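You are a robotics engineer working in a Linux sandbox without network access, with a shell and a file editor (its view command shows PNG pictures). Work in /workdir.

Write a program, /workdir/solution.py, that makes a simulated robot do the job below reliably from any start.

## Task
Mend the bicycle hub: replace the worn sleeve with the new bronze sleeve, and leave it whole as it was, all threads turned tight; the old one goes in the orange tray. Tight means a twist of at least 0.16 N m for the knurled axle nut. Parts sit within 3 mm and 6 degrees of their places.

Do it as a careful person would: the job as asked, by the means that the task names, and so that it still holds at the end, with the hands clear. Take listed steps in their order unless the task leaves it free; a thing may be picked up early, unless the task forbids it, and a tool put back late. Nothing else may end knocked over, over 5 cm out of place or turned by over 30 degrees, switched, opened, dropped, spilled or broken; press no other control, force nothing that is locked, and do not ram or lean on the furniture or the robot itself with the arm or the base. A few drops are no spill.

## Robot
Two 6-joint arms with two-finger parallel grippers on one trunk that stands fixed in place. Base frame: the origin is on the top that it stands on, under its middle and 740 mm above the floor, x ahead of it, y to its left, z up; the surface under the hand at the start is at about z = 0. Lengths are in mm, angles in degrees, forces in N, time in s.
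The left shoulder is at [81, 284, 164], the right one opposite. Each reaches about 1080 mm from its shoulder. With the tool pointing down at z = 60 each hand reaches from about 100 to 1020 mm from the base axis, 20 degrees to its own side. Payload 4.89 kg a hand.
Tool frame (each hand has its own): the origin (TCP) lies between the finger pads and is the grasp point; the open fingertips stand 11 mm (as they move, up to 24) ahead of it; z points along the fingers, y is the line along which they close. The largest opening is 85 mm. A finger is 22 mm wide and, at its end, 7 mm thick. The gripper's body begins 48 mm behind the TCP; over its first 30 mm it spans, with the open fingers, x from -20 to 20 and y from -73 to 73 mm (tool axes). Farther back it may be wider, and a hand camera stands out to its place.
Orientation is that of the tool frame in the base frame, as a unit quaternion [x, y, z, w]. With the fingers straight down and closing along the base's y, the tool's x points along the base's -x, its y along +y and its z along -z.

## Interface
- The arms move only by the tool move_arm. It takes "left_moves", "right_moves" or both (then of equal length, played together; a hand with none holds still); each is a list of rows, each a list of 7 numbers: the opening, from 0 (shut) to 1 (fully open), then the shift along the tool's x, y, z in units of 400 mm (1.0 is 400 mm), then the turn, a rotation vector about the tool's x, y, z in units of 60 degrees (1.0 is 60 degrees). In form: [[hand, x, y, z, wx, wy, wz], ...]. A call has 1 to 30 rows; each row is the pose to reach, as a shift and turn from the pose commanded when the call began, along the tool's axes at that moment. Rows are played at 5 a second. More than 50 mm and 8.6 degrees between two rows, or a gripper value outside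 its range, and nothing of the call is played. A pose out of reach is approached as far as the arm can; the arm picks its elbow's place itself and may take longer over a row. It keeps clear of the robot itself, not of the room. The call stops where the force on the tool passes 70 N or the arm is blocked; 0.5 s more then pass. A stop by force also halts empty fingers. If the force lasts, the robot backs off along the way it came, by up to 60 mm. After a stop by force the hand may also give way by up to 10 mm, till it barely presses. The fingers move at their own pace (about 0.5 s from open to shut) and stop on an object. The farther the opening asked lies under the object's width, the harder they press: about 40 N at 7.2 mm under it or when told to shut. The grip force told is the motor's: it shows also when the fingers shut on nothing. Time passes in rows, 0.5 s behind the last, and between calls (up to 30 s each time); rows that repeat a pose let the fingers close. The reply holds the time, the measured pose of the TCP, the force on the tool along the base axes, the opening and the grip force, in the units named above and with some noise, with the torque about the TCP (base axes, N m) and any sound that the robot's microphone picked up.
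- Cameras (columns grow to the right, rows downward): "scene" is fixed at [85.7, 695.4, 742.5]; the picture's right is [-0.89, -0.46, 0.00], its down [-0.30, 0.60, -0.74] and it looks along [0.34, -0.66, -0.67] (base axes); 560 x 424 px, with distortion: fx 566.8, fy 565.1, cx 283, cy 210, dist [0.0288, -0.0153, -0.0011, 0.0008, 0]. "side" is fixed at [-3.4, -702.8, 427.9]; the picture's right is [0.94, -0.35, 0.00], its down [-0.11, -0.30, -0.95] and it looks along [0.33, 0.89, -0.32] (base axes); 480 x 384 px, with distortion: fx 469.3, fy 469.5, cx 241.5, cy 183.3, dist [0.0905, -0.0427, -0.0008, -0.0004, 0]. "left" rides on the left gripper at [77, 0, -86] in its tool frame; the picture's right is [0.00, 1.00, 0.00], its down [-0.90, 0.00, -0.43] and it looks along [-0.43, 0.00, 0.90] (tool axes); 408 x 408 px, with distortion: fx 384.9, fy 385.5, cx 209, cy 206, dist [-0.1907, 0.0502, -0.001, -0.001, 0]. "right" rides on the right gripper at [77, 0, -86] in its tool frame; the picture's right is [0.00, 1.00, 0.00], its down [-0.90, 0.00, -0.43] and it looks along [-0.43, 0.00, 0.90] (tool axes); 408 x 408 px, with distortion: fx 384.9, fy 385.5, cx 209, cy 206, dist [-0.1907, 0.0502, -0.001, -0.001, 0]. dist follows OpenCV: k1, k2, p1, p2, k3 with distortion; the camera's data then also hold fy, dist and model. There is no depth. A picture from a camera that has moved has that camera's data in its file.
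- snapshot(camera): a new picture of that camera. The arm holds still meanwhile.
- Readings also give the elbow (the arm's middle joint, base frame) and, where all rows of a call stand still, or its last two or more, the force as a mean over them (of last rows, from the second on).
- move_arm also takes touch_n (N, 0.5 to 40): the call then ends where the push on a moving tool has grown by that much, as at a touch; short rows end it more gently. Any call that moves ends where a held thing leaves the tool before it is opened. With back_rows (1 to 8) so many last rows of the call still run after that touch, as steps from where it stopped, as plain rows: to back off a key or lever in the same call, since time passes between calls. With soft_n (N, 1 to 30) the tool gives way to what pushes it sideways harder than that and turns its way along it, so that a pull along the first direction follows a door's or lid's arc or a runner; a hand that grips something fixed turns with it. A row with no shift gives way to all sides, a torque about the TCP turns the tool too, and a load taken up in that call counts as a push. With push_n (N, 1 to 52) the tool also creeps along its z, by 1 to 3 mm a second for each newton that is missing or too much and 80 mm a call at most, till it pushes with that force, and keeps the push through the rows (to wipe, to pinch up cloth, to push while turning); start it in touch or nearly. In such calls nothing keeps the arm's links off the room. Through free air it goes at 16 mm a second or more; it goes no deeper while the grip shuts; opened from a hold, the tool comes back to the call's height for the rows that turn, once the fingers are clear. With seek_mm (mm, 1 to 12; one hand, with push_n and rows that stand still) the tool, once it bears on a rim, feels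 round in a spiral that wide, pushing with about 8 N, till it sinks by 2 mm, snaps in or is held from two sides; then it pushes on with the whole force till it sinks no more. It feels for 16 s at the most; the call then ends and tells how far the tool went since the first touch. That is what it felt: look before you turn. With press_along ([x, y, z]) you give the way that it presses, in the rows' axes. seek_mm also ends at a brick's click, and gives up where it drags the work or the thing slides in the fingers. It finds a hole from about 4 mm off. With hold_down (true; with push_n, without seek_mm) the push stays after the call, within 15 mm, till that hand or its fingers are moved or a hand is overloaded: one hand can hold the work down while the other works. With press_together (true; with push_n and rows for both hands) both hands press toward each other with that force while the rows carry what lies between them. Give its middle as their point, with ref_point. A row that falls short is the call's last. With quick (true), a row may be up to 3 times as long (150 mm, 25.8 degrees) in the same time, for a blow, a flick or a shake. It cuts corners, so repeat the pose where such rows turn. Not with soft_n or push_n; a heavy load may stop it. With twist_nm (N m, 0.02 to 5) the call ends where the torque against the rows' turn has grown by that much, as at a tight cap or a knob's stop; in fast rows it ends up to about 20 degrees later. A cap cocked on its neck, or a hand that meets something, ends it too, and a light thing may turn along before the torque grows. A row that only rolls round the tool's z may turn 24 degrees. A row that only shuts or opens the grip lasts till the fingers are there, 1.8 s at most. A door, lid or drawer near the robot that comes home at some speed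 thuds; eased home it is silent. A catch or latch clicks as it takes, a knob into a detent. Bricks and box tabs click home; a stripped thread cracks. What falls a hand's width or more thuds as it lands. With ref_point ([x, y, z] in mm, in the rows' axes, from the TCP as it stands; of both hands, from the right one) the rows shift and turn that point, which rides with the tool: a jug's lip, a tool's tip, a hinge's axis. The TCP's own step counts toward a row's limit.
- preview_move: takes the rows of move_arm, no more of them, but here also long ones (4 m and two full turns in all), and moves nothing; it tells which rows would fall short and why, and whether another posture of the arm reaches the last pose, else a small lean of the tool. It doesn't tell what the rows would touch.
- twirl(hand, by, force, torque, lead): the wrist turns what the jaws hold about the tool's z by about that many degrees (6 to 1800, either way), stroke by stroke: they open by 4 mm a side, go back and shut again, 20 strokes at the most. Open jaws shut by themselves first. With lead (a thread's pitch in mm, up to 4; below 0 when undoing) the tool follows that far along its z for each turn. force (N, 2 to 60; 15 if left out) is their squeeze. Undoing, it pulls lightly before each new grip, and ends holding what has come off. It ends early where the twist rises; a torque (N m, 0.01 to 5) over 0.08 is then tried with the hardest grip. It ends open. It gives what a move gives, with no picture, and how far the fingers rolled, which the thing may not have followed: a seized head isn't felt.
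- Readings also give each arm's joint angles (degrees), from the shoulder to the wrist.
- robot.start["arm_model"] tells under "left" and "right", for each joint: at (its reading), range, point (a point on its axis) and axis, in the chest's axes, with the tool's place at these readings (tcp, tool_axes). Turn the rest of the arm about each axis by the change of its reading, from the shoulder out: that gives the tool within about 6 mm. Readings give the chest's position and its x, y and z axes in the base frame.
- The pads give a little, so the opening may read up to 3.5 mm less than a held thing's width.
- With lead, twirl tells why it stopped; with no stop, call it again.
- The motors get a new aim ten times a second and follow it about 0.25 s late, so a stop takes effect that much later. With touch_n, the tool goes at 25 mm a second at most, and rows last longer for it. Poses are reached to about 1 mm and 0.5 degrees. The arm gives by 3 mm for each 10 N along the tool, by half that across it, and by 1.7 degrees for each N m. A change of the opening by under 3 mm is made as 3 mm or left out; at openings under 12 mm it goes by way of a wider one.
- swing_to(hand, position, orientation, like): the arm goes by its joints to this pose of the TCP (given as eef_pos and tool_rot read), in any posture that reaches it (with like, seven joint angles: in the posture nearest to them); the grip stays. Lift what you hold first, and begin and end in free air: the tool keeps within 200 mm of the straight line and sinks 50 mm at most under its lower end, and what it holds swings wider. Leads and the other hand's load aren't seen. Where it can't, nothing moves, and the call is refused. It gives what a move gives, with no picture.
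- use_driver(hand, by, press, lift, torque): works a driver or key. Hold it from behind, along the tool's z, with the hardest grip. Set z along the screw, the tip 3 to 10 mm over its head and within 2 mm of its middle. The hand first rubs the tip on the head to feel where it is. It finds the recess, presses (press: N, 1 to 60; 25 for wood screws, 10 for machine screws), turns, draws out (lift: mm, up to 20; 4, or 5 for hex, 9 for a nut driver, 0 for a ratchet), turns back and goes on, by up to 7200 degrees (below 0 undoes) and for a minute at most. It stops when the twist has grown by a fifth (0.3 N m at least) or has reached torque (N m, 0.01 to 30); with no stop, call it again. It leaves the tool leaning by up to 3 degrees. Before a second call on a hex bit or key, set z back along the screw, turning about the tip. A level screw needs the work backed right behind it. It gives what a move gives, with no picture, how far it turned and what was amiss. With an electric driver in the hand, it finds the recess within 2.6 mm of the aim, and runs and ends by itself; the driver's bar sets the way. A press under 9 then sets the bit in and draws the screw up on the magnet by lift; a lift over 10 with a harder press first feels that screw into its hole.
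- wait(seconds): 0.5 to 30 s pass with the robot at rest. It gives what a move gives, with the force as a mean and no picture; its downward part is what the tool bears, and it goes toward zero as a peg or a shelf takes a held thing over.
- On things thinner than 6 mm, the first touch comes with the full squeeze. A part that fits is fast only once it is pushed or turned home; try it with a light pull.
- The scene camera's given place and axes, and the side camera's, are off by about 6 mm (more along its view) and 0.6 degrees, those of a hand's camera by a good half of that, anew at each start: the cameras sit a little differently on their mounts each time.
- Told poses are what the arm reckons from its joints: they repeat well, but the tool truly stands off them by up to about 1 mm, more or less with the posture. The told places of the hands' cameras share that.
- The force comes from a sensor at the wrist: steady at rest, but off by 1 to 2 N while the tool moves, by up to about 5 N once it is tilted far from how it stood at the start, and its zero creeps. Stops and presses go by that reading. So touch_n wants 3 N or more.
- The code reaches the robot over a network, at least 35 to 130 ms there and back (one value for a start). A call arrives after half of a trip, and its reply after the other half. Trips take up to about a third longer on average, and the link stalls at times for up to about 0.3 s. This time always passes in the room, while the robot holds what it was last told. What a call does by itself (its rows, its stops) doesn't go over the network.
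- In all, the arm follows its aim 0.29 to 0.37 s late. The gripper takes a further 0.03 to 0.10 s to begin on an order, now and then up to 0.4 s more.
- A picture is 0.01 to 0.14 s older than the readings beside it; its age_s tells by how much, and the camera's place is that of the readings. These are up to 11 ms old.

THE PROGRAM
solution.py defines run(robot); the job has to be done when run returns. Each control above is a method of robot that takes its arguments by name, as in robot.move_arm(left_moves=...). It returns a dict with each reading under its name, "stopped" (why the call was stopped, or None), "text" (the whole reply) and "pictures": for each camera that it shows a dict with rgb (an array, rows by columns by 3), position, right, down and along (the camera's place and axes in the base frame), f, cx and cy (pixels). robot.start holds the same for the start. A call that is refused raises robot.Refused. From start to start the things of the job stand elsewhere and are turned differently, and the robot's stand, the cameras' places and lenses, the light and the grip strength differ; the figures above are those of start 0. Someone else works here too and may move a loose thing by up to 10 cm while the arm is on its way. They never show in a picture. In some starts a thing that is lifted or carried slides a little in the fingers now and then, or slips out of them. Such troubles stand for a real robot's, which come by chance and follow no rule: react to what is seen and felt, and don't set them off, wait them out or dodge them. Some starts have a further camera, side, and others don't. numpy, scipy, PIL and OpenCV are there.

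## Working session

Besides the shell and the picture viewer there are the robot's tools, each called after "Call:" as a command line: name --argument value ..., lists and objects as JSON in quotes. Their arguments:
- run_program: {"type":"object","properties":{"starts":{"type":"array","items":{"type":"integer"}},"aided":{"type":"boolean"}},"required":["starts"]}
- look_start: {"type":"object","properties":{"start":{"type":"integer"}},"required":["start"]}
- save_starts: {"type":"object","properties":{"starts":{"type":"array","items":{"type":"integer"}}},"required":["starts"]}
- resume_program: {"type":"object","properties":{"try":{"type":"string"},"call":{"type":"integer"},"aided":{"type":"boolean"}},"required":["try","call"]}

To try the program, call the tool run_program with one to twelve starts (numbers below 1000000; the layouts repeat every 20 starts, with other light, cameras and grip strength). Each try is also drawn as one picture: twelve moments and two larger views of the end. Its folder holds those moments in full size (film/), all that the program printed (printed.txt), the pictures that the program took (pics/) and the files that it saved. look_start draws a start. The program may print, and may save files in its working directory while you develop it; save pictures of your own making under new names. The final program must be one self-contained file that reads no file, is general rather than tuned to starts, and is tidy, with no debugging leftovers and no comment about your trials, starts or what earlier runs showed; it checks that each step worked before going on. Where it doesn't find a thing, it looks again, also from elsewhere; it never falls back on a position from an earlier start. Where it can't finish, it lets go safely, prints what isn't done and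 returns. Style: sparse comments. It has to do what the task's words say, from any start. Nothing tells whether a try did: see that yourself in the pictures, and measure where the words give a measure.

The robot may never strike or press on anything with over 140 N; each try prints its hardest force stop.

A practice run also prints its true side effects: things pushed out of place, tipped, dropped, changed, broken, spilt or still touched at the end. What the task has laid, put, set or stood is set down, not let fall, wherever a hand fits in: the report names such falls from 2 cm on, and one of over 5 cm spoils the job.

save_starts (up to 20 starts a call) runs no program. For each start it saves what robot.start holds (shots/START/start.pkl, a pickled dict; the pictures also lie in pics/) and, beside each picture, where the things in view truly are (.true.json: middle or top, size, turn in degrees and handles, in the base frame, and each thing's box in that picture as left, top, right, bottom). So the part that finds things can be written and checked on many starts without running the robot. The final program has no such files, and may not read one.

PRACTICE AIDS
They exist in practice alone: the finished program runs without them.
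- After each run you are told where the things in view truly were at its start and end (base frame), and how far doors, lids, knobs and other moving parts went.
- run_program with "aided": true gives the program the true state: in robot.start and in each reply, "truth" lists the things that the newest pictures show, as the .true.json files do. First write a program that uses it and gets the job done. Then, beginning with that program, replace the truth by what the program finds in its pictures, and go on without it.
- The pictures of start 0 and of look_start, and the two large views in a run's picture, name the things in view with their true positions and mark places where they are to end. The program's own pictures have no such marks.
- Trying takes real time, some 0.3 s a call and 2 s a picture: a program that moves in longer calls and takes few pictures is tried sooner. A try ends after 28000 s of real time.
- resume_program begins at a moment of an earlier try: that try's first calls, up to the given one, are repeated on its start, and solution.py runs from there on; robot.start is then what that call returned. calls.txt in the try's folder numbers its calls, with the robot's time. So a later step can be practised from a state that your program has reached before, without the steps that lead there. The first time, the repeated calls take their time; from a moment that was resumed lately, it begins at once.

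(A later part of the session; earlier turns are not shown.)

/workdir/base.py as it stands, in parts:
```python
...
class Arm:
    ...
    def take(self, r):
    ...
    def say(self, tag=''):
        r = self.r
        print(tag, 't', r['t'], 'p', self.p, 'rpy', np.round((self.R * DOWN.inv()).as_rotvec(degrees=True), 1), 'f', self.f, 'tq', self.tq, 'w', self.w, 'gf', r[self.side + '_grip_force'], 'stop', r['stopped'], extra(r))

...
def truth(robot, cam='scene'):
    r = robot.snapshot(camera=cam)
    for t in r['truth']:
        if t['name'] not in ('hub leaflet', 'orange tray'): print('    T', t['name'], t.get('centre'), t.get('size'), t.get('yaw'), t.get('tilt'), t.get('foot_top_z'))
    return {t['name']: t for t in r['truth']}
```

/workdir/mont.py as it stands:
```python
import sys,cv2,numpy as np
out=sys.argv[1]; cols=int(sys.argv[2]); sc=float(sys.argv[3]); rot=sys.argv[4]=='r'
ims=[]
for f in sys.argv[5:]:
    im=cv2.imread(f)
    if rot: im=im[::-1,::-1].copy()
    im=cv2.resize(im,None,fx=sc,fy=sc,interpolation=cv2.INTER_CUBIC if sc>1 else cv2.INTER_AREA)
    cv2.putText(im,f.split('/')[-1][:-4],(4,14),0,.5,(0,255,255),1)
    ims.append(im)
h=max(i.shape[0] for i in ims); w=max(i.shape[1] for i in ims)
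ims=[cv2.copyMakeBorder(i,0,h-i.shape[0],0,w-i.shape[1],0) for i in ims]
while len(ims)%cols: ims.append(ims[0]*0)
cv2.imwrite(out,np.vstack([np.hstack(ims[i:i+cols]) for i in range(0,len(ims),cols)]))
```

View /workdir/tmp/b.png

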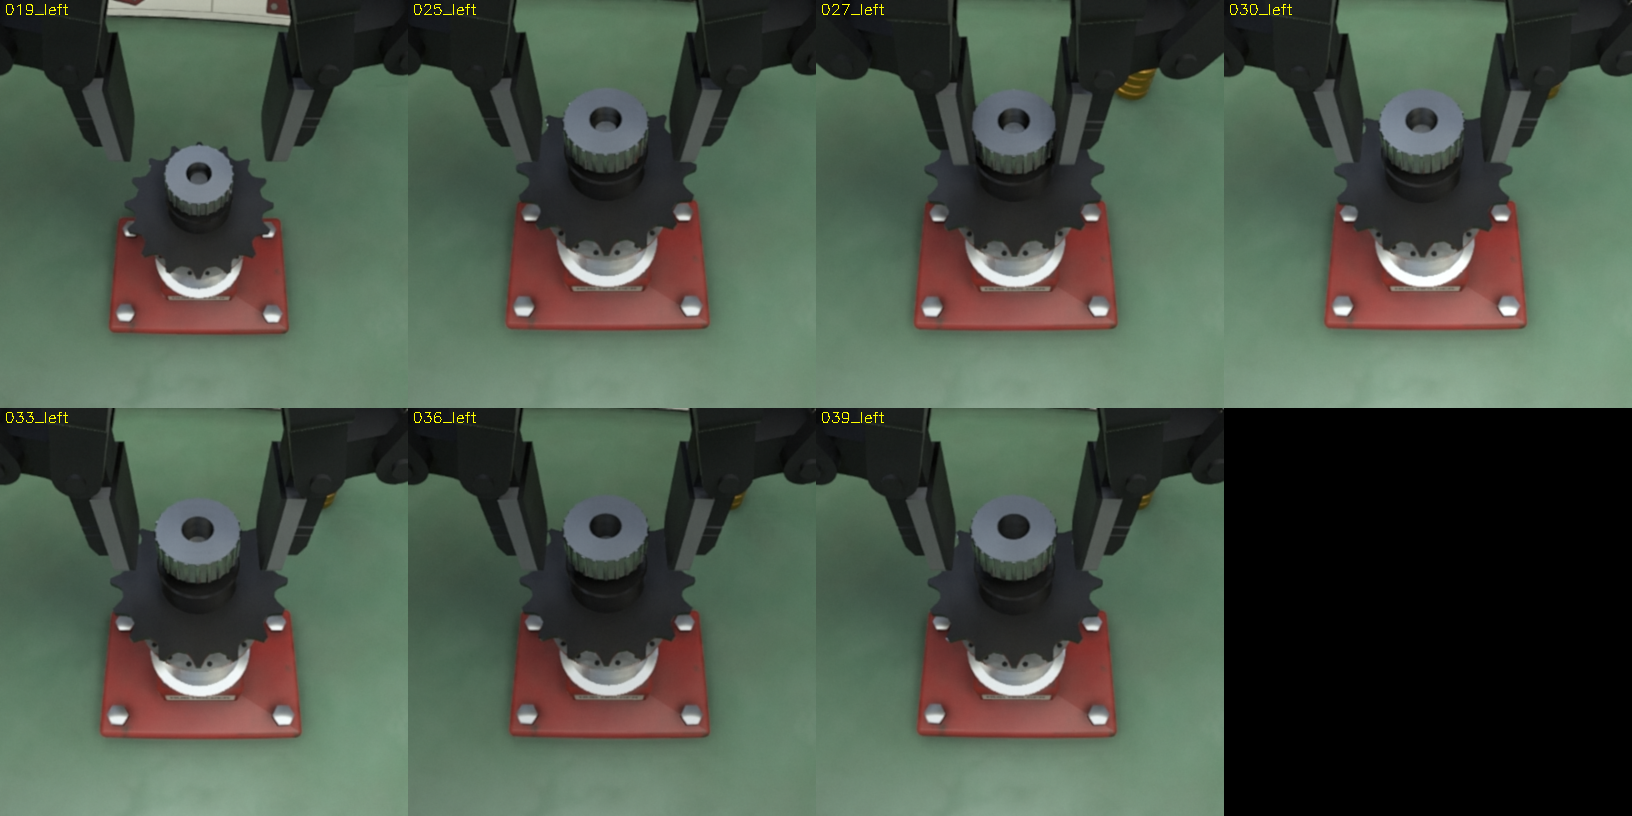

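```bash
cd /workdir; cat > exp3.py <<'EOF'
def run(robot):
    L = Arm(robot, 'left')
    h = [300, 97]
    for k in range(4):
        r = L.take(robot.twirl(hand='left', by=-360, force=30, torque=0.6, lead=-1.5)); L.say('twirl')
        truth(robot, 'left')
        if L.w < 30: break
EOF
cat base.py exp3.py > solution.py
```

```text
(no output)
```

Call:
resume_program --try "runs/003_start3" --call 30 --aided true

```text
start 3: the program ran to its end; ended at 285 s after 6 calls; force stops 0; side effects: coaster nut is still touched; picture: runs/004_start3/film.png
truly, at the start (base frame, mm): bronze sleeve middle [462.0, -5.0, 18.0], turned -7.0 degrees; hub shell middle [300.0, 97.0, 76.0], turned -90.0 degrees; sprocket middle [300.0, 97.0, 129.0], turned -90.0 degrees; knurled axle nut middle [300.0, 97.0, 147.0], turned -90.0 degrees; orange tray top [300.0, -203.0, 4.0], turned -90.0 degrees; hub leaflet middle [684.0, 77.0, 133.0], turned -95.0 degrees; orange tray middle [300.0, -203.0, 15.0], turned -90.0 degrees
truly, at the end (base frame, mm): bronze sleeve middle [462.0, -5.0, 18.0], turned -7.0 degrees; hub shell middle [300.0, 97.0, 76.0], turned -90.0 degrees; sprocket middle [300.0, 97.0, 129.0], turned -90.0 degrees; knurled axle nut middle [300.0, 97.0, 162.0], turned -149.0 degrees; orange tray top [300.0, -203.0, 4.0], turned -90.0 degrees; orange tray middle [300.0, -203.0, 15.0], turned -90.0 degrees; hub leaflet middle [684.0, 77.0, 133.0], turned -95.0 degrees
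twirl t 221.7 p [301.2  96.5 171.3] rpy [0.8 0.2 0.5] f [-0.6  0.6  0. ] tq [-0.08 -0.08  0.  ] w 41.3 gf 0.1 stop None ['fingers rolled: -360.0', 'strokes: 4']
    T bronze sleeve [462.0, -5.0, 18.0] [33.0, 33.0, 36.0] -7.0 0 [0.0, 36.0]
    T hub shell [300.0, 97.0, 76.0] [55.0, 55.0, 68.0] -90.0 0 [42.0, 110.0]
    T sprocket [300.0, 97.0, 129.0] [68.0, 68.0, 20.0] -90.0 0 [119.0, 139.0]
    T knurled axle nut [300.0, 97.0, 155.0] [27.0, 27.0, 15.0] -89.0 0 [147.0, 162.0]
twirl t 260.6 p [300.8  96.4 173.3] rpy [1.5 0.7 0.9] f [-0.2  0.6  0.2] tq [-0.07 -0.03 -0.01] w 41.3 gf 0.0 stop None ['fingers rolled: -360.0', 'strokes: 4']
    T bronze sleeve [462.0, -5.0, 18.0] [33.0, 33.0, 36.0] -7.0 0 [0.0, 36.0]
    T hub shell [300.0, 97.0, 76.0] [55.0, 55.0, 68.0] -90.0 0 [42.0, 110.0]
    T sprocket [300.0, 97.0, 129.0] [68.0, 68.0, 20.0] -90.0 0 [119.0, 139.0]
    T knurled axle nut [300.0, 97.0, 156.0] [27.0, 27.0, 15.0] -88.0 0 [149.0, 164.0]
twirl t 285.3 p [300.7  96.2 179.3] rpy [  1.9  -1.1 120.7] f [-0.4  0.4 -0.7] tq [-0.04 -0.05  0.  ] w 27.3 gf 43.6 stop it has come off its thread and is still held ['fingers rolled: -300.0', 'strokes: 3', 'stopped: it has come off its thread and is still held']
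    T bronze sleeve [462.0, -5.0, 18.0] [33.0, 33.0, 36.0] -7.0 0 [0.0, 36.0]
    T hub shell [300.0, 97.0, 76.0] [55.0, 55.0, 68.0] -90.0 0 [42.0, 110.0]
    T sprocket [300.0, 97.0, 129.0] [68.0, 68.0, 20.0] -90.0 0 [119.0, 139.0]
    T knurled axle nut [300.0, 97.0, 162.0] [27.0, 27.0, 15.0] -149.0 4 [153.0, 170.0]
```

```bash
cd /workdir; cat > base.py <<'EOF'
import numpy as np, cv2, pickle, re
from scipy.spatial.transform import Rotation as Rot

DOWN = Rot.from_quat([0, 1, 0, 0])
CAM = np.array([77., 0, -86])

def down(yaw=0., pitch=0.):
    return Rot.from_euler('z', yaw, degrees=True) * Rot.from_euler('y', -pitch, degrees=True) * DOWN

class Arm:
    def __init__(self, robot, side):
        self.robot, self.side = robot, side
        self.take(robot.start)
        self.grip = 1.0 if robot.start[side + '_grip_force'] < 5 else 0.
        self.sync()
    def sync(self):
        self.cp, self.cR = self.p.copy(), self.R
    def take(self, r):
        s = self.side
        self.r = r
        self.p = np.array(r[s + '_eef_pos'], float)
        self.R = Rot.from_quat(r[s + '_tool_rot'])
        self.f = np.array(r[s + '_force'], float)
        self.tq = np.array(r[s + '_ft_torque'], float)
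        self.w = r[s + '_gripper_width']
        self.q = r[s + '_joint angles']
        return r
    def rows(self, rows, **kw):
        r = self.take(self.robot.move_arm(**{self.side + '_moves': [[float(x) for x in r] for r in rows]}, **kw))
        e = np.array(rows[-1], float)
        self.grip = e[0]
        self.cp = self.cp + self.cR.apply(e[1:4] * 400)
        self.cR = self.cR * Rot.from_rotvec(e[4:] * 60, degrees=True)
        if r['stopped'] or 'push_n' in kw: self.sync()
        return r
    def go(self, p=None, R=None, grip=None, step=40., ang=8., hold=0, **kw):
        if grip is not None: self.grip = grip
        p = self.cp if p is None else np.array(p, float)
        R = self.cR if R is None else R
        while True:
            d = self.cR.inv().apply(p - self.cp)
            w = (self.cR.inv() * R).as_rotvec(degrees=True)
            n = max(1, int(np.ceil(max(np.linalg.norm(d) / step, np.linalg.norm(w) / ang))))
            m = min(n, 30 - hold)
            rows = [[self.grip, *(d * k / n / 400), *(w * k / n / 60)] for k in range(1, m + 1)]
            r = self.rows(rows + rows[-1:] * hold, **kw)
            if m == n or r['stopped']: return r
    def roll(self, deg, dz=0., step=23.5, **kw):
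        n = int(np.ceil(abs(deg) / step))
        return self.rows([[self.grip, 0, 0, dz * k / n / 400, 0, 0, deg * k / n / 60] for k in range(1, n + 1)], **kw)
    def snap(self, cam=None):
        cam = cam or self.side
        return self.robot.snapshot(camera=cam)['pictures'][cam]
    def look(self, target, dist, yaw, pitch):
        R = down(yaw, pitch)
        along = R.apply([-0.432, 0, 0.902])
        p = np.array(target, float) - along * dist - R.apply(CAM)
        return self.go(p, R)
    def say(self, tag=''):
        r = self.r
        print(tag, 't', r['t'], 'p', self.p, 'err', np.round(self.p - self.cp, 1), np.round((self.R * self.cR.inv()).as_rotvec(degrees=True), 1), 'q6', self.q[-1], 'f', self.f, 'tq', self.tq, 'w', self.w, 'gf', r[self.side + '_grip_force'], extra(r))

def extra(r):
    return [l for l in r['text'].split('\n') if not re.match(r'(t:|left_|right_|chest|left joints|right joints)', l)]

def truth(robot, cam='left', only=None):
    r = robot.snapshot(camera=cam)
    for t in r.get('truth', []):
        if t['name'] not in ('hub leaflet', 'orange tray') and (only is None or only in t['name']): print('    T', t['name'], t.get('centre'), t.get('size'), t.get('yaw'), t.get('tilt'), t.get('foot_top_z'))
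    return {t['name']: t for t in r.get('truth', [])}
EOF
cat > exp4.py <<'EOF'
def run(robot):
    L = Arm(robot, 'left'); Rr = Arm(robot, 'right')
    r = Rr.go([420, -550, 400])
    h = np.array([300., 97.])
    L.go([*h, 340], down(0), grip=45/85); L.say('above')
    L.go([*h, 200]); L.say('above')
    L.go([*h, 166], step=15); L.say('at nut')
    L.roll(34 - 165 if False else 0.1)
    q = L.q[-1]
    L.roll(10); print('q6 per roll', L.q[-1] - q)
    sg = np.sign(L.q[-1] - q)
    L.roll(165 - sg * L.q[-1]); L.say('wound')
    for k in range(7):
        L.go(grip=0); L.say('grip')
        try:
            L.roll(-330, dz=-1.375)
        except robot.Refused as e:
            print('refused', e); L.roll(-330); L.go(L.cp + [0, 0, 1.375])
        L.say('turn')
        if k < 6:
            L.go(grip=40/85); L.roll(330)
    truth(robot)
    L.go(grip=40/85); L.roll(330); L.go(grip=0); L.roll(-180, dz=-0.75); L.say('turn')
    L.go(L.cp + [0, 0, 8], step=3, touch_n=8); L.say('pull')
    L.roll(-(sg * L.q[-1] + 34))
    def stash(xy, z):
        L.go([*h, 260]); L.say('lifted'); truth(robot)
        L.go([*xy, 260], down(0))
        L.go([*xy, z + 8]); L.say('near')
        L.go([*xy, z - 3], step=2, touch_n=4); L.say('touch')
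        L.go(grip=(L.w + 16) / 85); L.go([*xy, 260]); truth(robot)
    def views():
        L.go([*h, 260], grip=1)
        L.look([*h, 110], 230, 0, -25.6); truth(robot)
        L.go([*h, 260]); L.look([*h, 100], 230, -90, 30); truth(robot)
        L.go([*h, 260], down(0))
    def take(z, w):
        L.go([*h, z + 30], down(0), grip=(w + 16) / 85)
        L.go([*h, z], step=10, touch_n=8); L.say('down')
        L.go(grip=0); L.say('grip'); L.snap()
        L.go([*h, z + 15], step=3, touch_n=30); L.say('pull')
    stash([300, 240], 26); views()
    take(149, 29); stash([400, 240], 30); views()
    take(135, 31); stash([400, 140], 28); views()
    take(122.5, 42); stash([300, -50], 80.5); views()
EOF
cat base.py exp4.py > solution.py
```

```text
(no output)
```

Call:
run_program --starts '[3]' --aided true

```text
start 3: the program ran to its end; ended at 187 s after 115 calls; force stops 0; side effects: none; picture: runs/005_start3/film.png
truly, at the start (base frame, mm): bronze sleeve middle [462.0, -5.0, 18.0], turned -7.0 degrees; hub shell middle [300.0, 97.0, 76.0], turned -90.0 degrees; sprocket middle [300.0, 97.0, 129.0], turned -90.0 degrees; knurled axle nut middle [300.0, 97.0, 147.0], turned -90.0 degrees; orange tray top [300.0, -203.0, 4.0], turned -90.0 degrees; hub leaflet middle [684.0, 77.0, 133.0], turned -95.0 degrees; orange tray middle [300.0, -203.0, 15.0], turned -90.0 degrees
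truly, at the end (base frame, mm): ball ring middle [300.0, 97.0, 47.0], turned -90.0 degrees; bronze sleeve middle [462.0, -5.0, 18.0], turned -7.0 degrees; hub shell middle [300.0, -50.0, 34.0], turned -90.0 degrees; sealed bearing middle [400.0, 140.0, 6.0], turned -90.0 degrees; sprocket middle [400.0, 240.0, 10.0], turned -90.0 degrees; knurled axle nut middle [299.0, 240.0, 8.0], turned -99.0 degrees; worn sleeve middle [300.0, 97.0, 72.0], turned -90.0 degrees; orange tray top [300.0, -203.0, 4.0], turned -90.0 degrees; orange tray middle [300.0, -203.0, 15.0], turned -90.0 degrees; hub leaflet middle [684.0, 77.0, 133.0], turned -95.0 degrees
2.7] tq [-0.14 -0.11 -0.01] w 42.1 gf 43.8 []
    T ball ring [300.0, 97.0, 47.0] [35.0, 35.0, 10.0] -90.0 0 [42.0, 52.0]
    T bronze sleeve [462.0, -5.0, 18.0] [33.0, 33.0, 36.0] -7.0 0 [0.0, 36.0]
    T hub shell [301.0, 97.0, 213.0] [55.0, 55.0, 68.0] -90.0 0 [179.0, 248.0]
    T sprocket [400.0, 240.0, 10.0] [68.0, 68.0, 20.0] -90.0 0 [0.0, 20.0]
    T knurled axle nut [299.0, 240.0, 8.0] [27.0, 27.0, 15.0] -99.0 0 [0.0, 15.0]
    T worn sleeve [300.0, 97.0, 72.0] [33.0, 33.0, 36.0] -90.0 0 [54.0, 90.0]
near t 171.5 p [299.5 -50.8  88.6] err [-0.5 -0.8  0.1] [0.1 0.3 0.2] q6 48.5 f [-0.8  0.8 -2.3] tq [-0.11 -0.08  0.02] w 42.1 gf 44.1 []
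touch t 173.4 p [300.1 -50.4  81.1] err [0. 0. 0.] [0. 0. 0.] q6 48.4 f [-0.2  0.7 -2.3] tq [-0.1  0.   0. ] w 42.1 gf 43.4 ["stopped in row 6 (left hand): the force on the tool changed by as much as was asked; the commanded pose now lies on the row's line, as far along as the tool got"]
    T ball ring [300.0, 97.0, 47.0] [35.0, 35.0, 10.0] -90.0 0 [42.0, 52.0]
    T bronze sleeve [462.0, -5.0, 18.0] [33.0, 33.0, 36.0] -7.0 0 [0.0, 36.0]
    T hub shell [300.0, -50.0, 34.0] [55.0, 55.0, 68.0] -90.0 0 [0.0, 68.0]
    T sealed bearing [400.0, 140.0, 6.0] [31.0, 31.0, 12.0] -90.0 0 [0.0, 12.0]
    T sprocket [400.0, 240.0, 10.0] [68.0, 68.0, 20.0] -90.0 0 [0.0, 20.0]
    T knurled axle nut [299.0, 240.0, 8.0] [27.0, 27.0, 15.0] -99.0 0 [0.0, 15.0]
    T worn sleeve [300.0, 97.0, 72.0] [33.0, 33.0, 36.0] -90.0 0 [54.0, 90.0]
    T bronze sleeve [462.0, -5.0, 18.0] [33.0, 33.0, 36.0] -7.0 0 [0.0, 36.0]
    T hub shell [300.0, -50.0, 34.0] [55.0, 55.0, 68.0] -90.0 0 [0.0, 68.0]
    T sealed bearing [400.0, 140.0, 6.0] [31.0, 31.0, 12.0] -90.0 0 [0.0, 12.0]
    T sprocket [400.0, 240.0, 10.0] [68.0, 68.0, 20.0] -90.0 0 [0.0, 20.0]
    T knurled axle nut [299.0, 240.0, 8.0] [27.0, 27.0, 15.0] -99.0 0 [0.0, 15.0]
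    T worn sleeve [300.0, 97.0, 72.0] [33.0, 33.0, 36.0] -90.0 0 [54.0, 90.0]
    T ball ring [300.0, 97.0, 47.0] [35.0, 35.0, 10.0] -90.0 0 [42.0, 52.0]
    T bronze sleeve [462.0, -5.0, 18.0] [33.0, 33.0, 36.0] -7.0 0 [0.0, 36.0]
    T hub shell [300.0, -50.0, 34.0] [55.0, 55.0, 68.0] -90.0 0 [0.0, 68.0]
    T sealed bearing [400.0, 140.0, 6.0] [31.0, 31.0, 12.0] -90.0 0 [0.0, 12.0]
    T sprocket [400.0, 240.0, 10.0] [68.0, 68.0, 20.0] -90.0 0 [0.0, 20.0]
    T knurled axle nut [299.0, 240.0, 8.0] [27.0, 27.0, 15.0] -99.0 0 [0.0, 15.0]
    T worn sleeve [300.0, 97.0, 72.0] [33.0, 33.0, 36.0] -90.0 0 [54.0, 90.0]
```

```bash
cd /workdir; cat runs/005_start3/printed.txt | grep -v "T bronze" | cut -c1-220 | head -60
```

```text
above t 5.2 p [299.3  97.2 340.4] err [-0.7  0.2  0.4] [0.  0.  0.2] q6 34.2 f [0.6 0.3 0.2] tq [-0.01  0.1  -0.01] w 45.1 gf 0.0 []
above t 6.7 p [300.   97.3 200.2] err [0.  0.3 0.2] [-0.1  0.2  0.1] q6 34.0 f [-0.1  0.1  0.6] tq [ 0.   -0.01  0.  ] w 45.1 gf 0.0 []
at nut t 8.0 p [299.3  97.2 166.3] err [-0.7  0.2  0.3] [-0.1  0.2  0.1] q6 34.0 f [ 0.  -0.5  0.2] tq [0.07 0.01 0.  ] w 45.1 gf 0.1 []
q6 per roll -10.2
wound t 12.2 p [299.3  97.1 165.9] err [-0.7  0.1 -0.1] [-0.  -0.2 -0.3] q6 -165.2 f [-0.1 -0.3  0.3] tq [0.04 0.01 0.01] w 45.1 gf 0.0 []
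grip t 13.9 p [299.3  97.1 166.1] err [-0.7  0.1  0.1] [-0.1 -0.1 -0.1] q6 -165.0 f [ 0.2 -0.3  0.3] tq [0.05 0.07 0.01] w 28.1 gf 43.2 []
turn t 17.6 p [299.5  97.1 167.7] err [-0.5  0.1  0.3] [ 0.   0.1 -0. ] q6 165.1 f [ 3.4  0.9 -0.1] tq [ 0.07  0.03 -0.03] w 28.1 gf 44.1 []
grip t 23.5 p [299.4  96.7 167.6] err [-0.6 -0.3  0.2] [-0.1 -0.1 -0.2] q6 -165.2 f [-0.8 -0.9  0.3] tq [-0.03 -0.04 -0.02] w 28.1 gf 44.0 []
turn t 27.2 p [299.8  97.2 168.9] err [-0.2  0.2  0.2] [ 0.   0.  -0.1] q6 164.9 f [ 0.8 -0.7  0.7] tq [ 0.05  0.05 -0.03] w 28.1 gf 43.8 []
grip t 33.0 p [299.6  96.9 169.3] err [-0.4 -0.1  0.6] [-0.  -0.1  0. ] q6 -165.0 f [-0.3 -0.1  0.9] tq [-0.12  0.02 -0.01] w 28.1 gf 43.7 []
turn t 36.8 p [299.8  97.2 170.7] err [-0.2  0.2  0.6] [-0.1  0.  -0. ] q6 165.0 f [ 1.6  0.  -0.1] tq [-0.06  0.1  -0.04] w 28.1 gf 43.7 []
grip t 42.6 p [299.6  97.  170.4] err [-0.4  0.   0.3] [-0.1 -0.1 -0.3] q6 -165.2 f [-0.3 -0.5  0.6] tq [-0.11  0.02 -0.03] w 28.1 gf 43.9 []
turn t 46.3 p [299.8  97.  171.8] err [-0.2  0.   0.3] [ 0.  0. -0.] q6 165.0 f [2.2 1.1 1. ] tq [-0.02  0.09 -0.03] w 28.1 gf 43.9 []
grip t 52.2 p [299.5  96.7 172. ] err [-0.5 -0.3  0.5] [ 0.   0.  -0.1] q6 -165.0 f [-0.5 -0.5  0.7] tq [-0.09  0.   -0.01] w 28.1 gf 43.9 []
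turn t 55.9 p [299.7  97.3 173.4] err [-0.3  0.3  0.5] [-0.  -0.1  0.1] q6 165.2 f [2.7 1.2 0.1] tq [ 0.04 -0.05 -0.04] w 28.1 gf 43.6 []
grip t 61.7 p [299.2  96.9 173.1] err [-0.8 -0.1  0.2] [ 0.1 -0.1 -0.2] q6 -165.0 f [-0.5  0.   0.9] tq [-0.11 -0.05  0.  ] w 28.1 gf 43.5 []
turn t 65.4 p [299.6  97.3 174.2] err [-0.4  0.3 -0.1] [ 0.1 -0.  -0.1] q6 165.0 f [2.3 1.6 0.7] tq [-0.02  0.   -0.04] w 28.1 gf 43.7 []
grip t 71.3 p [299.4  96.9 174.7] err [-0.6 -0.1  0.4] [-0.  -0.1 -0.1] q6 -165.0 f [-0.2  0.2  0.6] tq [-0.03  0.01  0.01] w 28.1 gf 43.9 []
turn t 75.0 p [299.7  97.  175.7] err [-0.3  0.   0.1] [ 0.1  0.2 -0.2] q6 164.9 f [-0.5 -0.4  0.2] tq [ 0.02 -0.04 -0.02] w 28.1 gf 44.1 []
    T hub shell [300.0, 97.0, 76.0] [55.0, 55.0, 68.0] -90.0 0 [42.0, 110.0]
    T sprocket [300.0, 97.0, 129.0] [68.0, 68.0, 20.0] -90.0 0 [119.0, 139.0]
    T knurled axle nut [300.0, 97.0, 156.0] [27.0, 27.0, 15.0] 62.0 0 [148.0, 164.0]
turn t 83.2 p [300.4  96.8 177. ] err [ 0.4 -0.2  0.6] [-0.3 -0.2  0.1] q6 15.1 f [ 4.3 -1.7 -0.3] tq [-0.02 -0.1  -0.02] w 28.1 gf 44.1 []
pull t 84.5 p [299.2  97.3 184.8] err [-0.8  0.3  0.4] [-0.2  0.  -0.1] q6 14.9 f [ 0.  -0.3 -0.9] tq [ 0.06  0.02 -0.02] w 28.1 gf 43.6 []
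lifted t 86.5 p [299.6  97.3 260.5] err [-0.4  0.3  0.5] [-0.2  0.1  0. ] q6 34.0 f [-0.6  0.4 -0.9] tq [-0.06 -0.07 -0.01] w 28.1 gf 44.0 []
    T hub shell [300.0, 97.0, 76.0] [55.0, 55.0, 68.0] -90.0 0 [42.0, 110.0]
    T sprocket [300.0, 97.0, 129.0] [68.0, 68.0, 20.0] -90.0 0 [119.0, 139.0]
    T knurled axle nut [299.0, 97.0, 240.0] [27.0, 27.0, 15.0] -99.0 0 [233.0, 248.0]
near t 89.9 p [299.4 240.1  34.6] err [-0.6  0.1  0.6] [-0.2 -0.   0.2] q6 10.4 f [-0.4  0.4 -0.5] tq [-0.06 -0.03  0.01] w 28.1 gf 43.6 []
touch t 91.7 p [299.5 240.2  27.4] err [0. 0. 0.] [0. 0. 0.] q6 10.3 f [-0.5 -0.2  0.9] tq [ 0.03 -0.07  0.  ] w 28.1 gf 44.0 ["stopped in row 6 (left hand): the force on the tool changed by as much as was asked; the com
    T hub shell [300.0, 97.0, 76.0] [55.0, 55.0, 68.0] -90.0 0 [42.0, 110.0]
    T sprocket [300.0, 97.0, 129.0] [68.0, 68.0, 20.0] -90.0 0 [119.0, 139.0]
    T knurled axle nut [299.0, 240.0, 8.0] [27.0, 27.0, 15.0] -99.0 0 [0.0, 15.0]
    T hub shell [300.0, 97.0, 76.0] [55.0, 55.0, 68.0] -90.0 0 [42.0, 110.0]
    T sprocket [300.0, 97.0, 129.0] [68.0, 68.0, 20.0] -90.0 0 [119.0, 139.0]
    T knurled axle nut [299.0, 240.0, 8.0] [27.0, 27.0, 15.0] -99.0 0 [0.0, 15.0]
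    T hub shell [300.0, 97.0, 76.0] [55.0, 55.0, 68.0] -90.0 0 [42.0, 110.0]
    T sealed bearing [300.0, 97.0, 113.0] [31.0, 31.0, 12.0] -90.0 0 [107.0, 119.0]
    T sprocket [300.0, 97.0, 129.0] [68.0, 68.0, 20.0] -90.0 0 [119.0, 139.0]
    T knurled axle nut [299.0, 240.0, 8.0] [27.0, 27.0, 15.0] -99.0 0 [0.0, 15.0]
down t 108.9 p [299.3  96.2 148.5] err [-0.7 -0.8 -0.5] [ 0.3 -0.1 -0.2] q6 34.0 f [-0.6  0.1  0.6] tq [-0.02 -0.07  0.01] w 45.1 gf 0.2 []
grip t 110.6 p [299.4  96.3 149.8] err [-0.6 -0.7  0.8] [ 0.  -0.1 -0.3] q6 33.9 f [-0.7  0.8  2.9] tq [-0.04 -0.02  0.  ] w 29.2 gf 43.1 []
pull t 112.3 p [299.1  96.1 163.9] err [-0.9 -0.9 -0.1] [ 0.1 -0.1 -0.3] q6 33.9 f [-0.9  0.1 -2. ] tq [-0.02 -0.12 -0.01] w 29.2 gf 44.0 []
lifted t 113.6 p [298.8  96.1 260.1] err [-1.2 -0.9  0.1] [ 0.2 -0.1 -0.3] q6 34.0 f [-0.5 -0.6 -1.9] tq [ 0.1  -0.06 -0.01] w 29.2 gf 43.9 []
    T hub shell [300.0, 97.0, 76.0] [55.0, 55.0, 68.0] -90.0 0 [42.0, 110.0]
    T sealed bearing [300.0, 97.0, 113.0] [31.0, 31.0, 12.0] -90.0 0 [107.0, 119.0]
    T sprocket [299.0, 97.0, 239.0] [68.0, 68.0, 20.0] -90.0 0 [229.0, 250.0]
    T knurled axle nut [299.0, 240.0, 8.0] [27.0, 27.0, 15.0] -99.0 0 [0.0, 15.0]
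near t 117.3 p [399.6 239.2  38.2] err [-0.4 -0.8  0.2] [ 0.2  0.2 -0.3] q6 7.5 f [-0.3  0.1 -1.5] tq [-0.01 -0.03  0.01] w 29.2 gf 43.3 []
touch t 119.2 p [399.8 239.6  31. ] err [0. 0. 0.] [0. 0. 0.] q6 7.4 f [-0.6 -0.2  0.8] tq [ 0.01 -0.09  0.02] w 29.2 gf 43.1 ["stopped in row 6 (left hand): the force on the tool changed by as much as was asked; the com
    T hub shell [300.0, 97.0, 76.0] [55.0, 55.0, 68.0] -90.0 0 [42.0, 110.0]
    T sprocket [400.0, 240.0, 10.0] [68.0, 68.0, 20.0] -90.0 0 [0.0, 20.0]
    T knurled axle nut [299.0, 240.0, 8.0] [27.0, 27.0, 15.0] -99.0 0 [0.0, 15.0]
    T hub shell [300.0, 97.0, 76.0] [55.0, 55.0, 68.0] -90.0 0 [42.0, 110.0]
    T sealed bearing [300.0, 97.0, 113.0] [31.0, 31.0, 12.0] -90.0 0 [107.0, 119.0]
    T sprocket [400.0, 240.0, 10.0] [68.0, 68.0, 20.0] -90.0 0 [0.0, 20.0]
    T knurled axle nut [299.0, 240.0, 8.0] [27.0, 27.0, 15.0] -99.0 0 [0.0, 15.0]
    T hub shell [300.0, 97.0, 76.0] [55.0, 55.0, 68.0] -90.0 0 [42.0, 110.0]
    T sealed bearing [300.0, 97.0, 113.0] [31.0, 31.0, 12.0] -90.0 0 [107.0, 119.0]
    T sprocket [400.0, 240.0, 10.0] [68.0, 68.0, 20.0] -90.0 0 [0.0, 20.0]
```

```bash
cd /workdir; cat runs/005_start3/printed.txt | grep -v "   T " | cut -c1-170 | tail -13; P=runs/005_start3/pics; ls $P/*left.png | wc -l; python3 mont.py tmp/b.png 5 0.95 r $(ls $P/*left.png | tail -n +3)
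```

```text
touch t 119.2 p [399.8 239.6  31. ] err [0. 0. 0.] [0. 0. 0.] q6 7.4 f [-0.6 -0.2  0.8] tq [ 0.01 -0.09  0.02] w 29.2 gf 43.1 ["stopped in row 6 (left hand): the force on
down t 136.1 p [299.9  96.8 134.2] err [-0.1 -0.2 -0.8] [ 0.1 -0.2  0.1] q6 34.3 f [-0.6  0.3  0.3] tq [-0.02 -0.06 -0.01] w 47.2 gf 0.1 []
grip t 137.9 p [299.9  96.8 134.6] err [-0.1 -0.2 -0.4] [ 0.  -0.2  0.1] q6 34.3 f [-0.8  0.5  0.4] tq [-0.04 -0.1   0.  ] w 31.3 gf 43.9 []
pull t 139.6 p [299.8  96.5 149.7] err [-0.2 -0.5 -0.3] [ 0.1 -0.2  0.1] q6 34.3 f [-0.4  0.2 -0.5] tq [-0.04 -0.03  0.  ] w 31.3 gf 43.8 []
lifted t 141.1 p [299.6  97.  259.5] err [-0.4  0.  -0.5] [ 0.1 -0.2  0.1] q6 34.3 f [-0.8  0.3 -0.4] tq [-0.03 -0.1   0.01] w 31.3 gf 43.9 []
near t 144.3 p [400.  140.1  35.8] err [ 0.   0.1 -0.2] [ 0.1 -0.5  0.1] q6 22.0 f [-0.7  0.5  0.1] tq [-0.04 -0.05  0.01] w 31.3 gf 44.3 []
touch t 146.3 p [400.2 140.2  27.9] err [0. 0. 0.] [0. 0. 0.] q6 22.0 f [-0.4  0.3  0.7] tq [-0.04 -0.07  0.  ] w 31.3 gf 44.1 ["stopped in row 6 (left hand): the force o
down t 163.1 p [300.1  96.5 123. ] err [ 0.1 -0.5  0.5] [0.1 0.3 0.2] q6 34.1 f [-0.4  0.8  0.9] tq [-0.1  -0.04  0.02] w 58.3 gf 0.0 []
grip t 165.0 p [299.9  96.6 123.2] err [-0.1 -0.4  0.7] [0.1 0.2 0.2] q6 34.1 f [-1.   0.9  0.7] tq [-0.09 -0.09 -0.01] w 42.1 gf 43.7 []
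pull t 166.7 p [300.5  96.5 137.9] err [ 0.5 -0.5  0.4] [0.1 0.2 0.2] q6 34.1 f [-0.3  0.3 -2.4] tq [-0.04 -0.02 -0.01] w 42.1 gf 43.9 []
lifted t 168.2 p [300.9  96.8 260.5] err [ 0.9 -0.2  0.5] [0.1 0.3 0.2] q6 34.1 f [-0.9  0.9 -2.7] tq [-0.14 -0.11 -0.01] w 42.1 gf 43.8 []
near t 171.5 p [299.5 -50.8  88.6] err [-0.5 -0.8  0.1] [0.1 0.3 0.2] q6 48.5 f [-0.8  0.8 -2.3] tq [-0.11 -0.08  0.02] w 42.1 gf 44.1 []
touch t 173.4 p [300.1 -50.4  81.1] err [0. 0. 0.] [0. 0. 0.] q6 48.4 f [-0.2  0.7 -2.3] tq [-0.1  0.   0. ] w 42.1 gf 43.4 ["stopped in row 6 (left hand): the force on t
21
```

View /workdir/tmp/b.png

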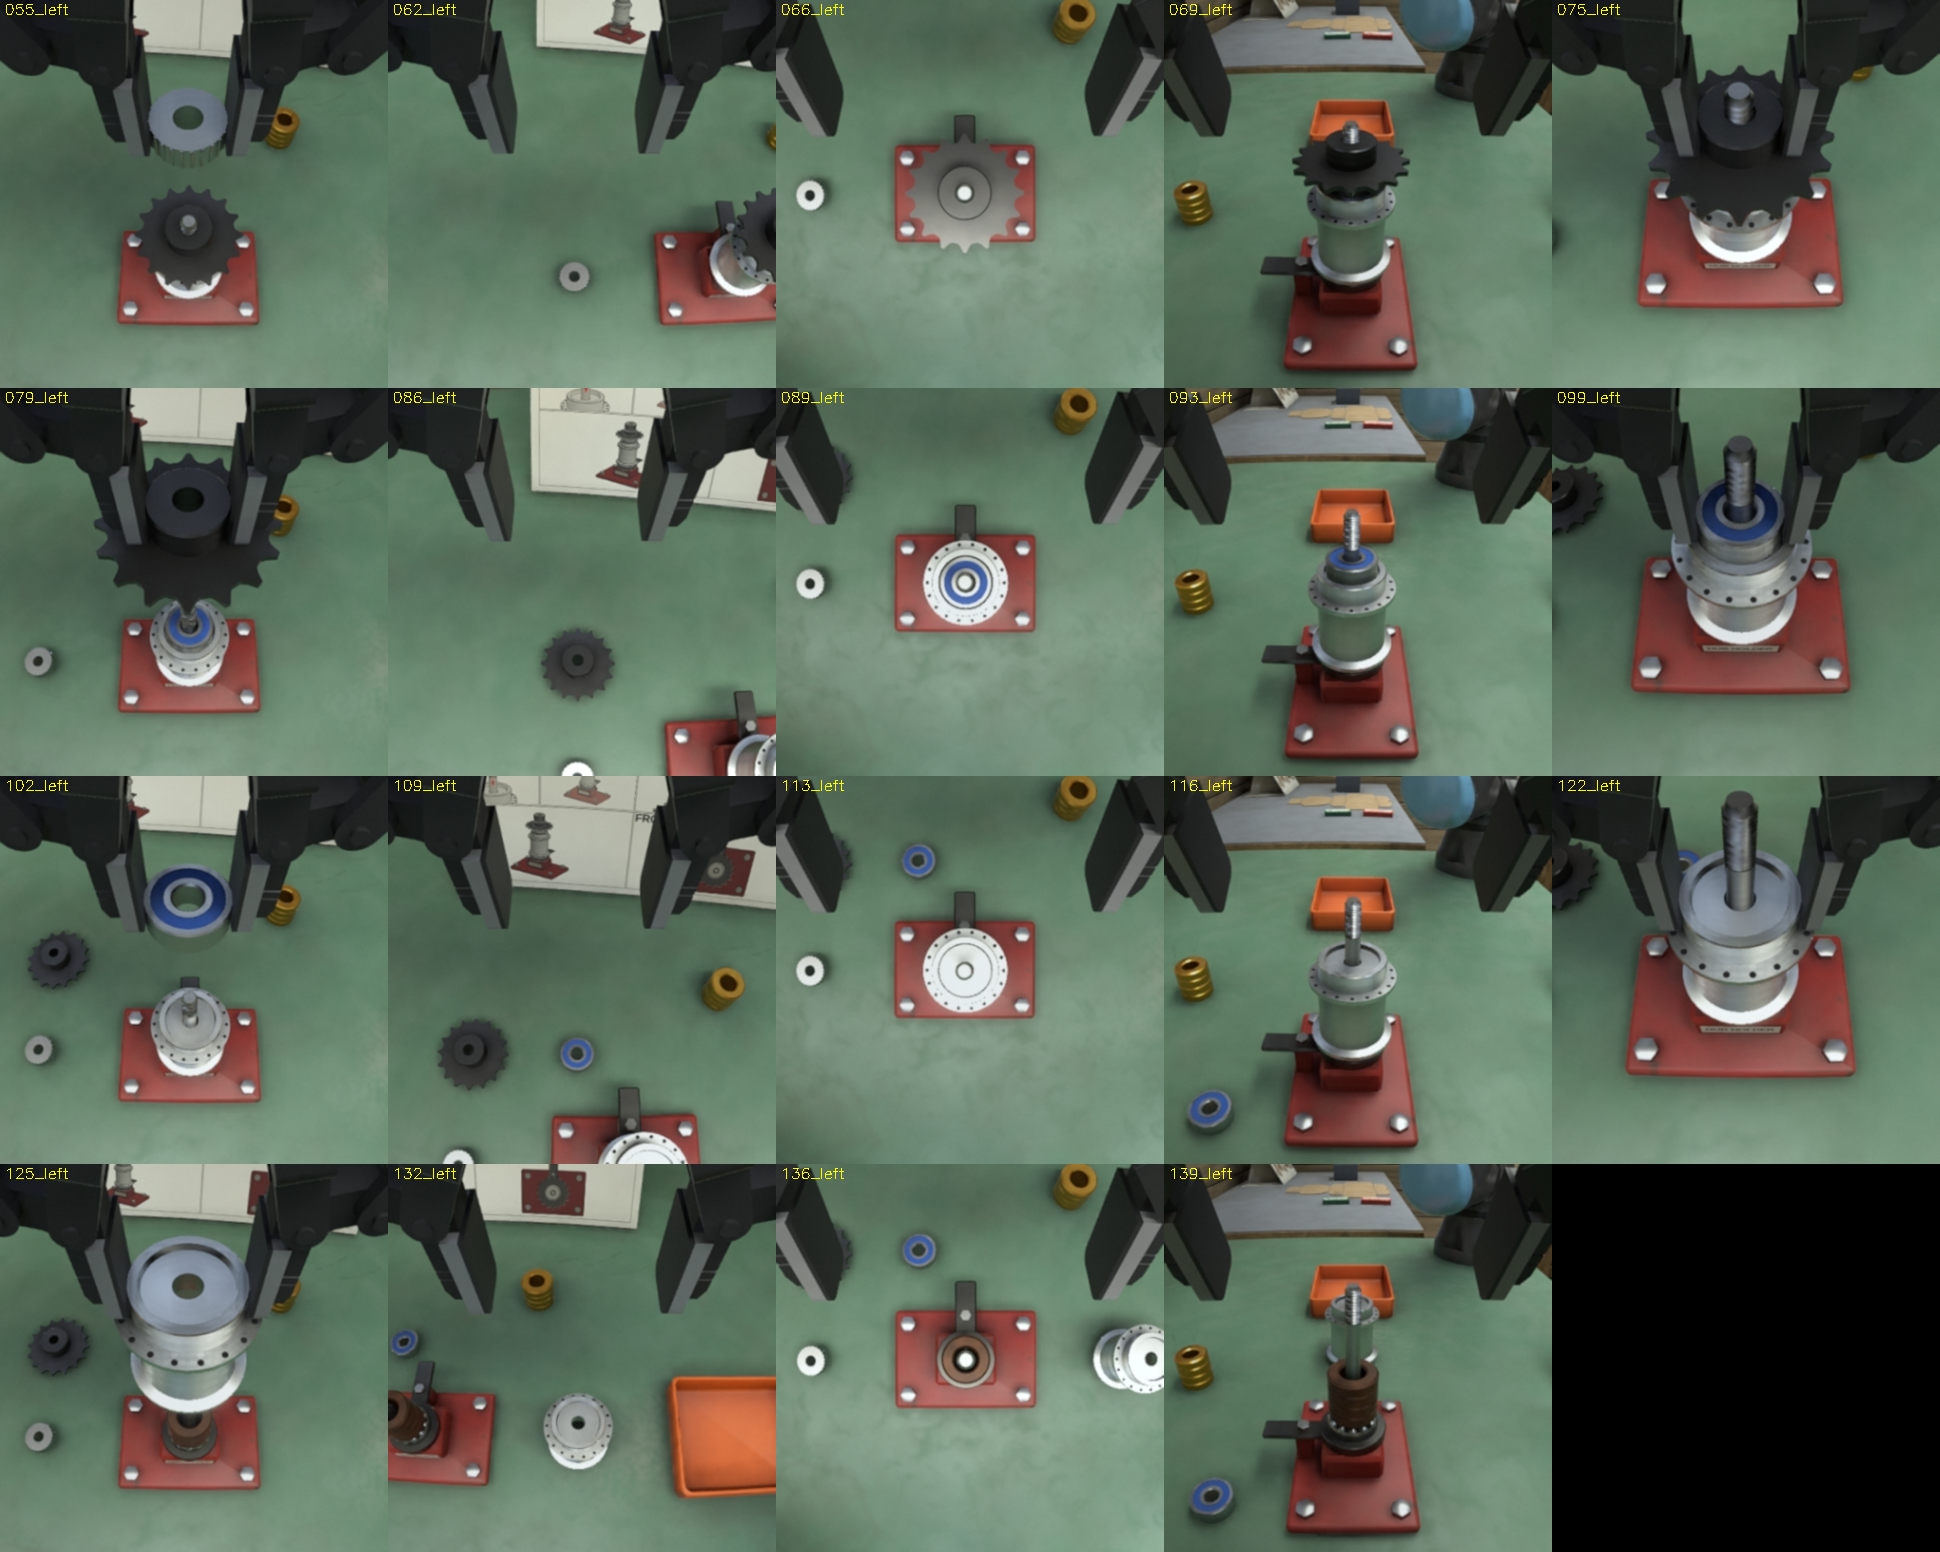

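```bash
cd /workdir; sed -i "s/return \[l for l in r\['text'\]/return [l[:90] for l in r['text']/" base.py; cat > exp5.py <<'EOF'
def run(robot):
    L = Arm(robot, 'left')
    h = np.array([300., 97.])
    L.cp = np.array([*h, 260.]); L.cR = down(0)
    def pick(xy, z, w, name):
        L.go([*xy, 260], down(0), grip=(w + 16) / 85)
        L.go([*xy, z + 30])
        L.go([*xy, z], step=10, touch_n=8); L.say('down')
        L.go(grip=0); L.say('grip'); truth(robot, only=name)
        L.go([*xy, z + 15], step=3, touch_n=30); L.say('pull')
        L.go([*xy, 260])
    def probe(ztouch, offs, depth=8):
        for o in offs:
            L.go([*(h + o), ztouch + 6], down(0)); p0 = L.p.copy()
            L.go([*(h + o), ztouch - depth], step=1.5, touch_n=6); print('  off', o, 'from', np.round(p0[:2] - h, 1), 'to', np.round(L.p - [*h, ztouch], 1), L.f, 'stopped' if L.r['stopped'] else '')
            L.go(L.cp + [0, 0, ztouch + 6 - L.cp[2]], step=4)
    def put(z, name):
        L.go([*h, z + 30], down(0), step=5, touch_n=10); L.say('in')
        L.go([*h, z - 3], step=2, touch_n=6); L.say('seat')
        L.go(grip=(L.w + 16) / 85); truth(robot, only=name); L.go([*h, 260])
    pick(h, 104.5, 33, 'worn')
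    L.go([300, -203, 260]); L.go([300, -203, 65]); L.go([300, -203, 50], step=2, touch_n=4); L.say('tray')
    L.go(grip=49 / 85); truth(robot, only='worn'); L.go([300, -203, 260])
    pick([462, -5], 50.5, 33, 'bronze')
    L.go([*h, 260]); L.snap()
    L.go([*h, 130], step=10, touch_n=8); L.say('in')
    probe(112, [(0, 0), (1, 0), (2, 0), (3, 0)], 10)
    put(104.5, 'bronze')
    pick([300, -50], 80.5, 42, 'shell')
    L.go([*h, 260]); L.snap(); L.go([*h, 180], step=10, touch_n=8); L.say('in')
    probe(170, [(0, 0), (1, 0), (2, 0), (3, 0)], 16)
    put(122.5, 'shell')
    pick([400, 140], 28, 31, 'bearing')
    L.go([*h, 260]); L.go([*h, 190]); L.snap()
    probe(178, [(0, 0), (1, 0), (2, 0), (3, 0)])
    put(135, 'bearing')
    pick([400, 240], 30, 29, 'sprocket')
    L.go([*h, 260]); L.go([*h, 190]); L.snap()
    probe(180, [(0, 0), (1, 0), (2, 0), (3, 0)])
    L.go([*h, 186]); put(149, 'sprocket')
    pick([299.5, 240], 26, 27, 'nut')
    L.go([*h, 260]); L.go([*h, 190]); L.snap()
    probe(176, [(0, 0), (1, 0), (2, 0), (3, 0)])
    L.go([*h, 185])
EOF
cat base.py exp5.py > solution.py
```

```text
(no output)
```

Call:
resume_program --try "runs/005_start3" --call 115 --aided true

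```text
start 3: the program ran to its end; ended at 403 s after 145 calls; force stops 0; side effects: coaster nut is still touched; picture: runs/006_start3/film.png
truly, at the start (base frame, mm): bronze sleeve middle [462.0, -5.0, 18.0], turned -7.0 degrees; hub shell middle [300.0, 97.0, 76.0], turned -90.0 degrees; sprocket middle [300.0, 97.0, 129.0], turned -90.0 degrees; knurled axle nut middle [300.0, 97.0, 147.0], turned -90.0 degrees; orange tray top [300.0, -203.0, 4.0], turned -90.0 degrees; hub leaflet middle [684.0, 77.0, 133.0], turned -95.0 degrees; orange tray middle [300.0, -203.0, 15.0], turned -90.0 degrees
truly, at the end (base frame, mm): bronze sleeve middle [299.0, 97.0, 72.0], turned 0.0 degrees; hub shell middle [299.0, 97.0, 76.0], turned -88.0 degrees; sealed bearing middle [410.0, 81.0, 6.0], turned -87.0 degrees; sprocket middle [299.0, 97.0, 117.0], turned -88.0 degrees; knurled axle nut middle [298.0, 98.0, 167.0], turned -93.0 degrees; worn sleeve middle [299.0, -203.0, 22.0], turned -90.0 degrees; orange tray top [300.0, -203.0, 4.0], turned -90.0 degrees; orange tray middle [300.0, -203.0, 15.0], turned -90.0 degrees; hub leaflet middle [684.0, 77.0, 133.0], turned -95.0 degrees
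97.1 172.9] err [0. 0. 0.] [0. 0. 0.] q6 33.6 f [-0.4  0.3  1.2] tq [-0.03 -0.01 -0.02] w 0.0 gf 26.8 ['stopped in row 4 (left hand): the force on the tool changed by as much as was asked; the c']
seat t 331.6 p [301.3  97.1 172.9] err [0. 0. 0.] [0. 0. 0.] q6 33.6 f [-0.4  0.   1. ] tq [-0.05 -0.08 -0.01] w 0.0 gf 27.2 ['stopped in row 3 (left hand): the force on the tool changed by as much as was asked; the c']
    T sealed bearing [410.0, 81.0, 6.0] [31.0, 31.0, 12.0] -87.0 0 [0.0, 12.0]
down t 339.3 p [399.8 240.4  30. ] err [-0.2  0.4  0. ] [ 0.  -0.1  0.3] q6 7.8 f [-0.2  0.6  0.6] tq [-0.08  0.    0.02] w 44.8 gf 0.1 []
grip t 340.6 p [399.8 240.1  30.8] err [-0.2  0.1  0.8] [-0.1 -0.1  0.2] q6 7.7 f [0.4 0.2 2.6] tq [-0.06  0.01 -0.04] w 29.2 gf 44.1 []
    T sprocket [400.0, 240.0, 10.0] [68.0, 68.0, 20.0] -90.0 0 [0.0, 20.0]
pull t 342.3 p [399.9 240.4  43.7] err [-0.1  0.4 -1.3] [ 0.  -0.1  0.3] q6 7.7 f [ 0.1  0.1 -1.5] tq [-0.02  0.03 -0.01] w 29.2 gf 43.5 []
  off (0, 0) from [0.3 0.5] to [ 0.2  0.4 -8.2] [-0.5  0.4 -0.9] 
  off (1, 0) from [1.  0.5] to [ 1.1 -0.1 -8. ] [-1.2 -0.9 -1.3] 
  off (2, 0) from [1.3 0.3] to [ 1.2 -0.1  4.5] [-1.  -0.6  0. ] stopped
  off (3, 0) from [ 2.3 -0.1] to [3.3 0.1 3. ] [-0.6 -0.1 -1.8] stopped
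in t 365.6 p [301.6  96.7 180.8] err [ 1.6 -0.3  1.8] [ 0.2 -0.7 -0.3] q6 33.9 f [ 3.4 -1.5  0. ] tq [-0.07 -0.12  0.  ] w 29.2 gf 43.9 []
seat t 369.7 p [300.8  96.9 149.5] err [0. 0. 0.] [0. 0. 0.] q6 33.9 f [ 0.1  0.5 -1.2] tq [-0.08  0.03  0.  ] w 29.2 gf 43.5 ['stopped in row 17 (left hand): the force on the tool changed by as much as was asked; the ']
    T sprocket [299.0, 97.0, 117.0] [68.0, 68.0, 20.0] -88.0 0 [107.0, 127.0]
down t 377.4 p [299.7 240.7  25.7] err [ 0.2  0.7 -0.3] [-0.  -0.3  0.2] q6 10.4 f [-0.2  0.7  0.8] tq [-0.11 -0.01  0.01] w 42.9 gf 0.0 []
grip t 378.5 p [299.5 240.8  25.6] err [ 0.   0.8 -0.4] [-0.  -0.3  0.2] q6 10.4 f [-0.8  0.4  0.7] tq [-0.06 -0.05  0.01] w 28.1 gf 44.0 []
    T knurled axle nut [298.0, 241.0, 8.0] [27.0, 27.0, 15.0] -98.0 0 [0.0, 15.0]
pull t 380.3 p [299.7 240.7  40.3] err [ 0.2  0.7 -0.7] [-0.  -0.3  0.2] q6 10.4 f [-0.4  0.1 -0.9] tq [-0.02 -0.06 -0.01] w 28.1 gf 44.3 []
  off (0, 0) from [-0.1  0.6] to [ 0.4 -0.3 -2.1] [ 0.4 -0.1  0.8] stopped
  off (1, 0) from [0.9 0.9] to [ 1.2 -0.4 -2.3] [ 1.4 -4.1  0.7] stopped
  off (2, 0) from [0.9 1.6] to [ 1.1 -0.3 -2.5] [-1.1 -6.2  0. ] stopped
  off (3, 0) from [3.1 1.9] to [ 3.5  1.7 -1.9] [ 0.3 -0.6  0.8] stopped
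```

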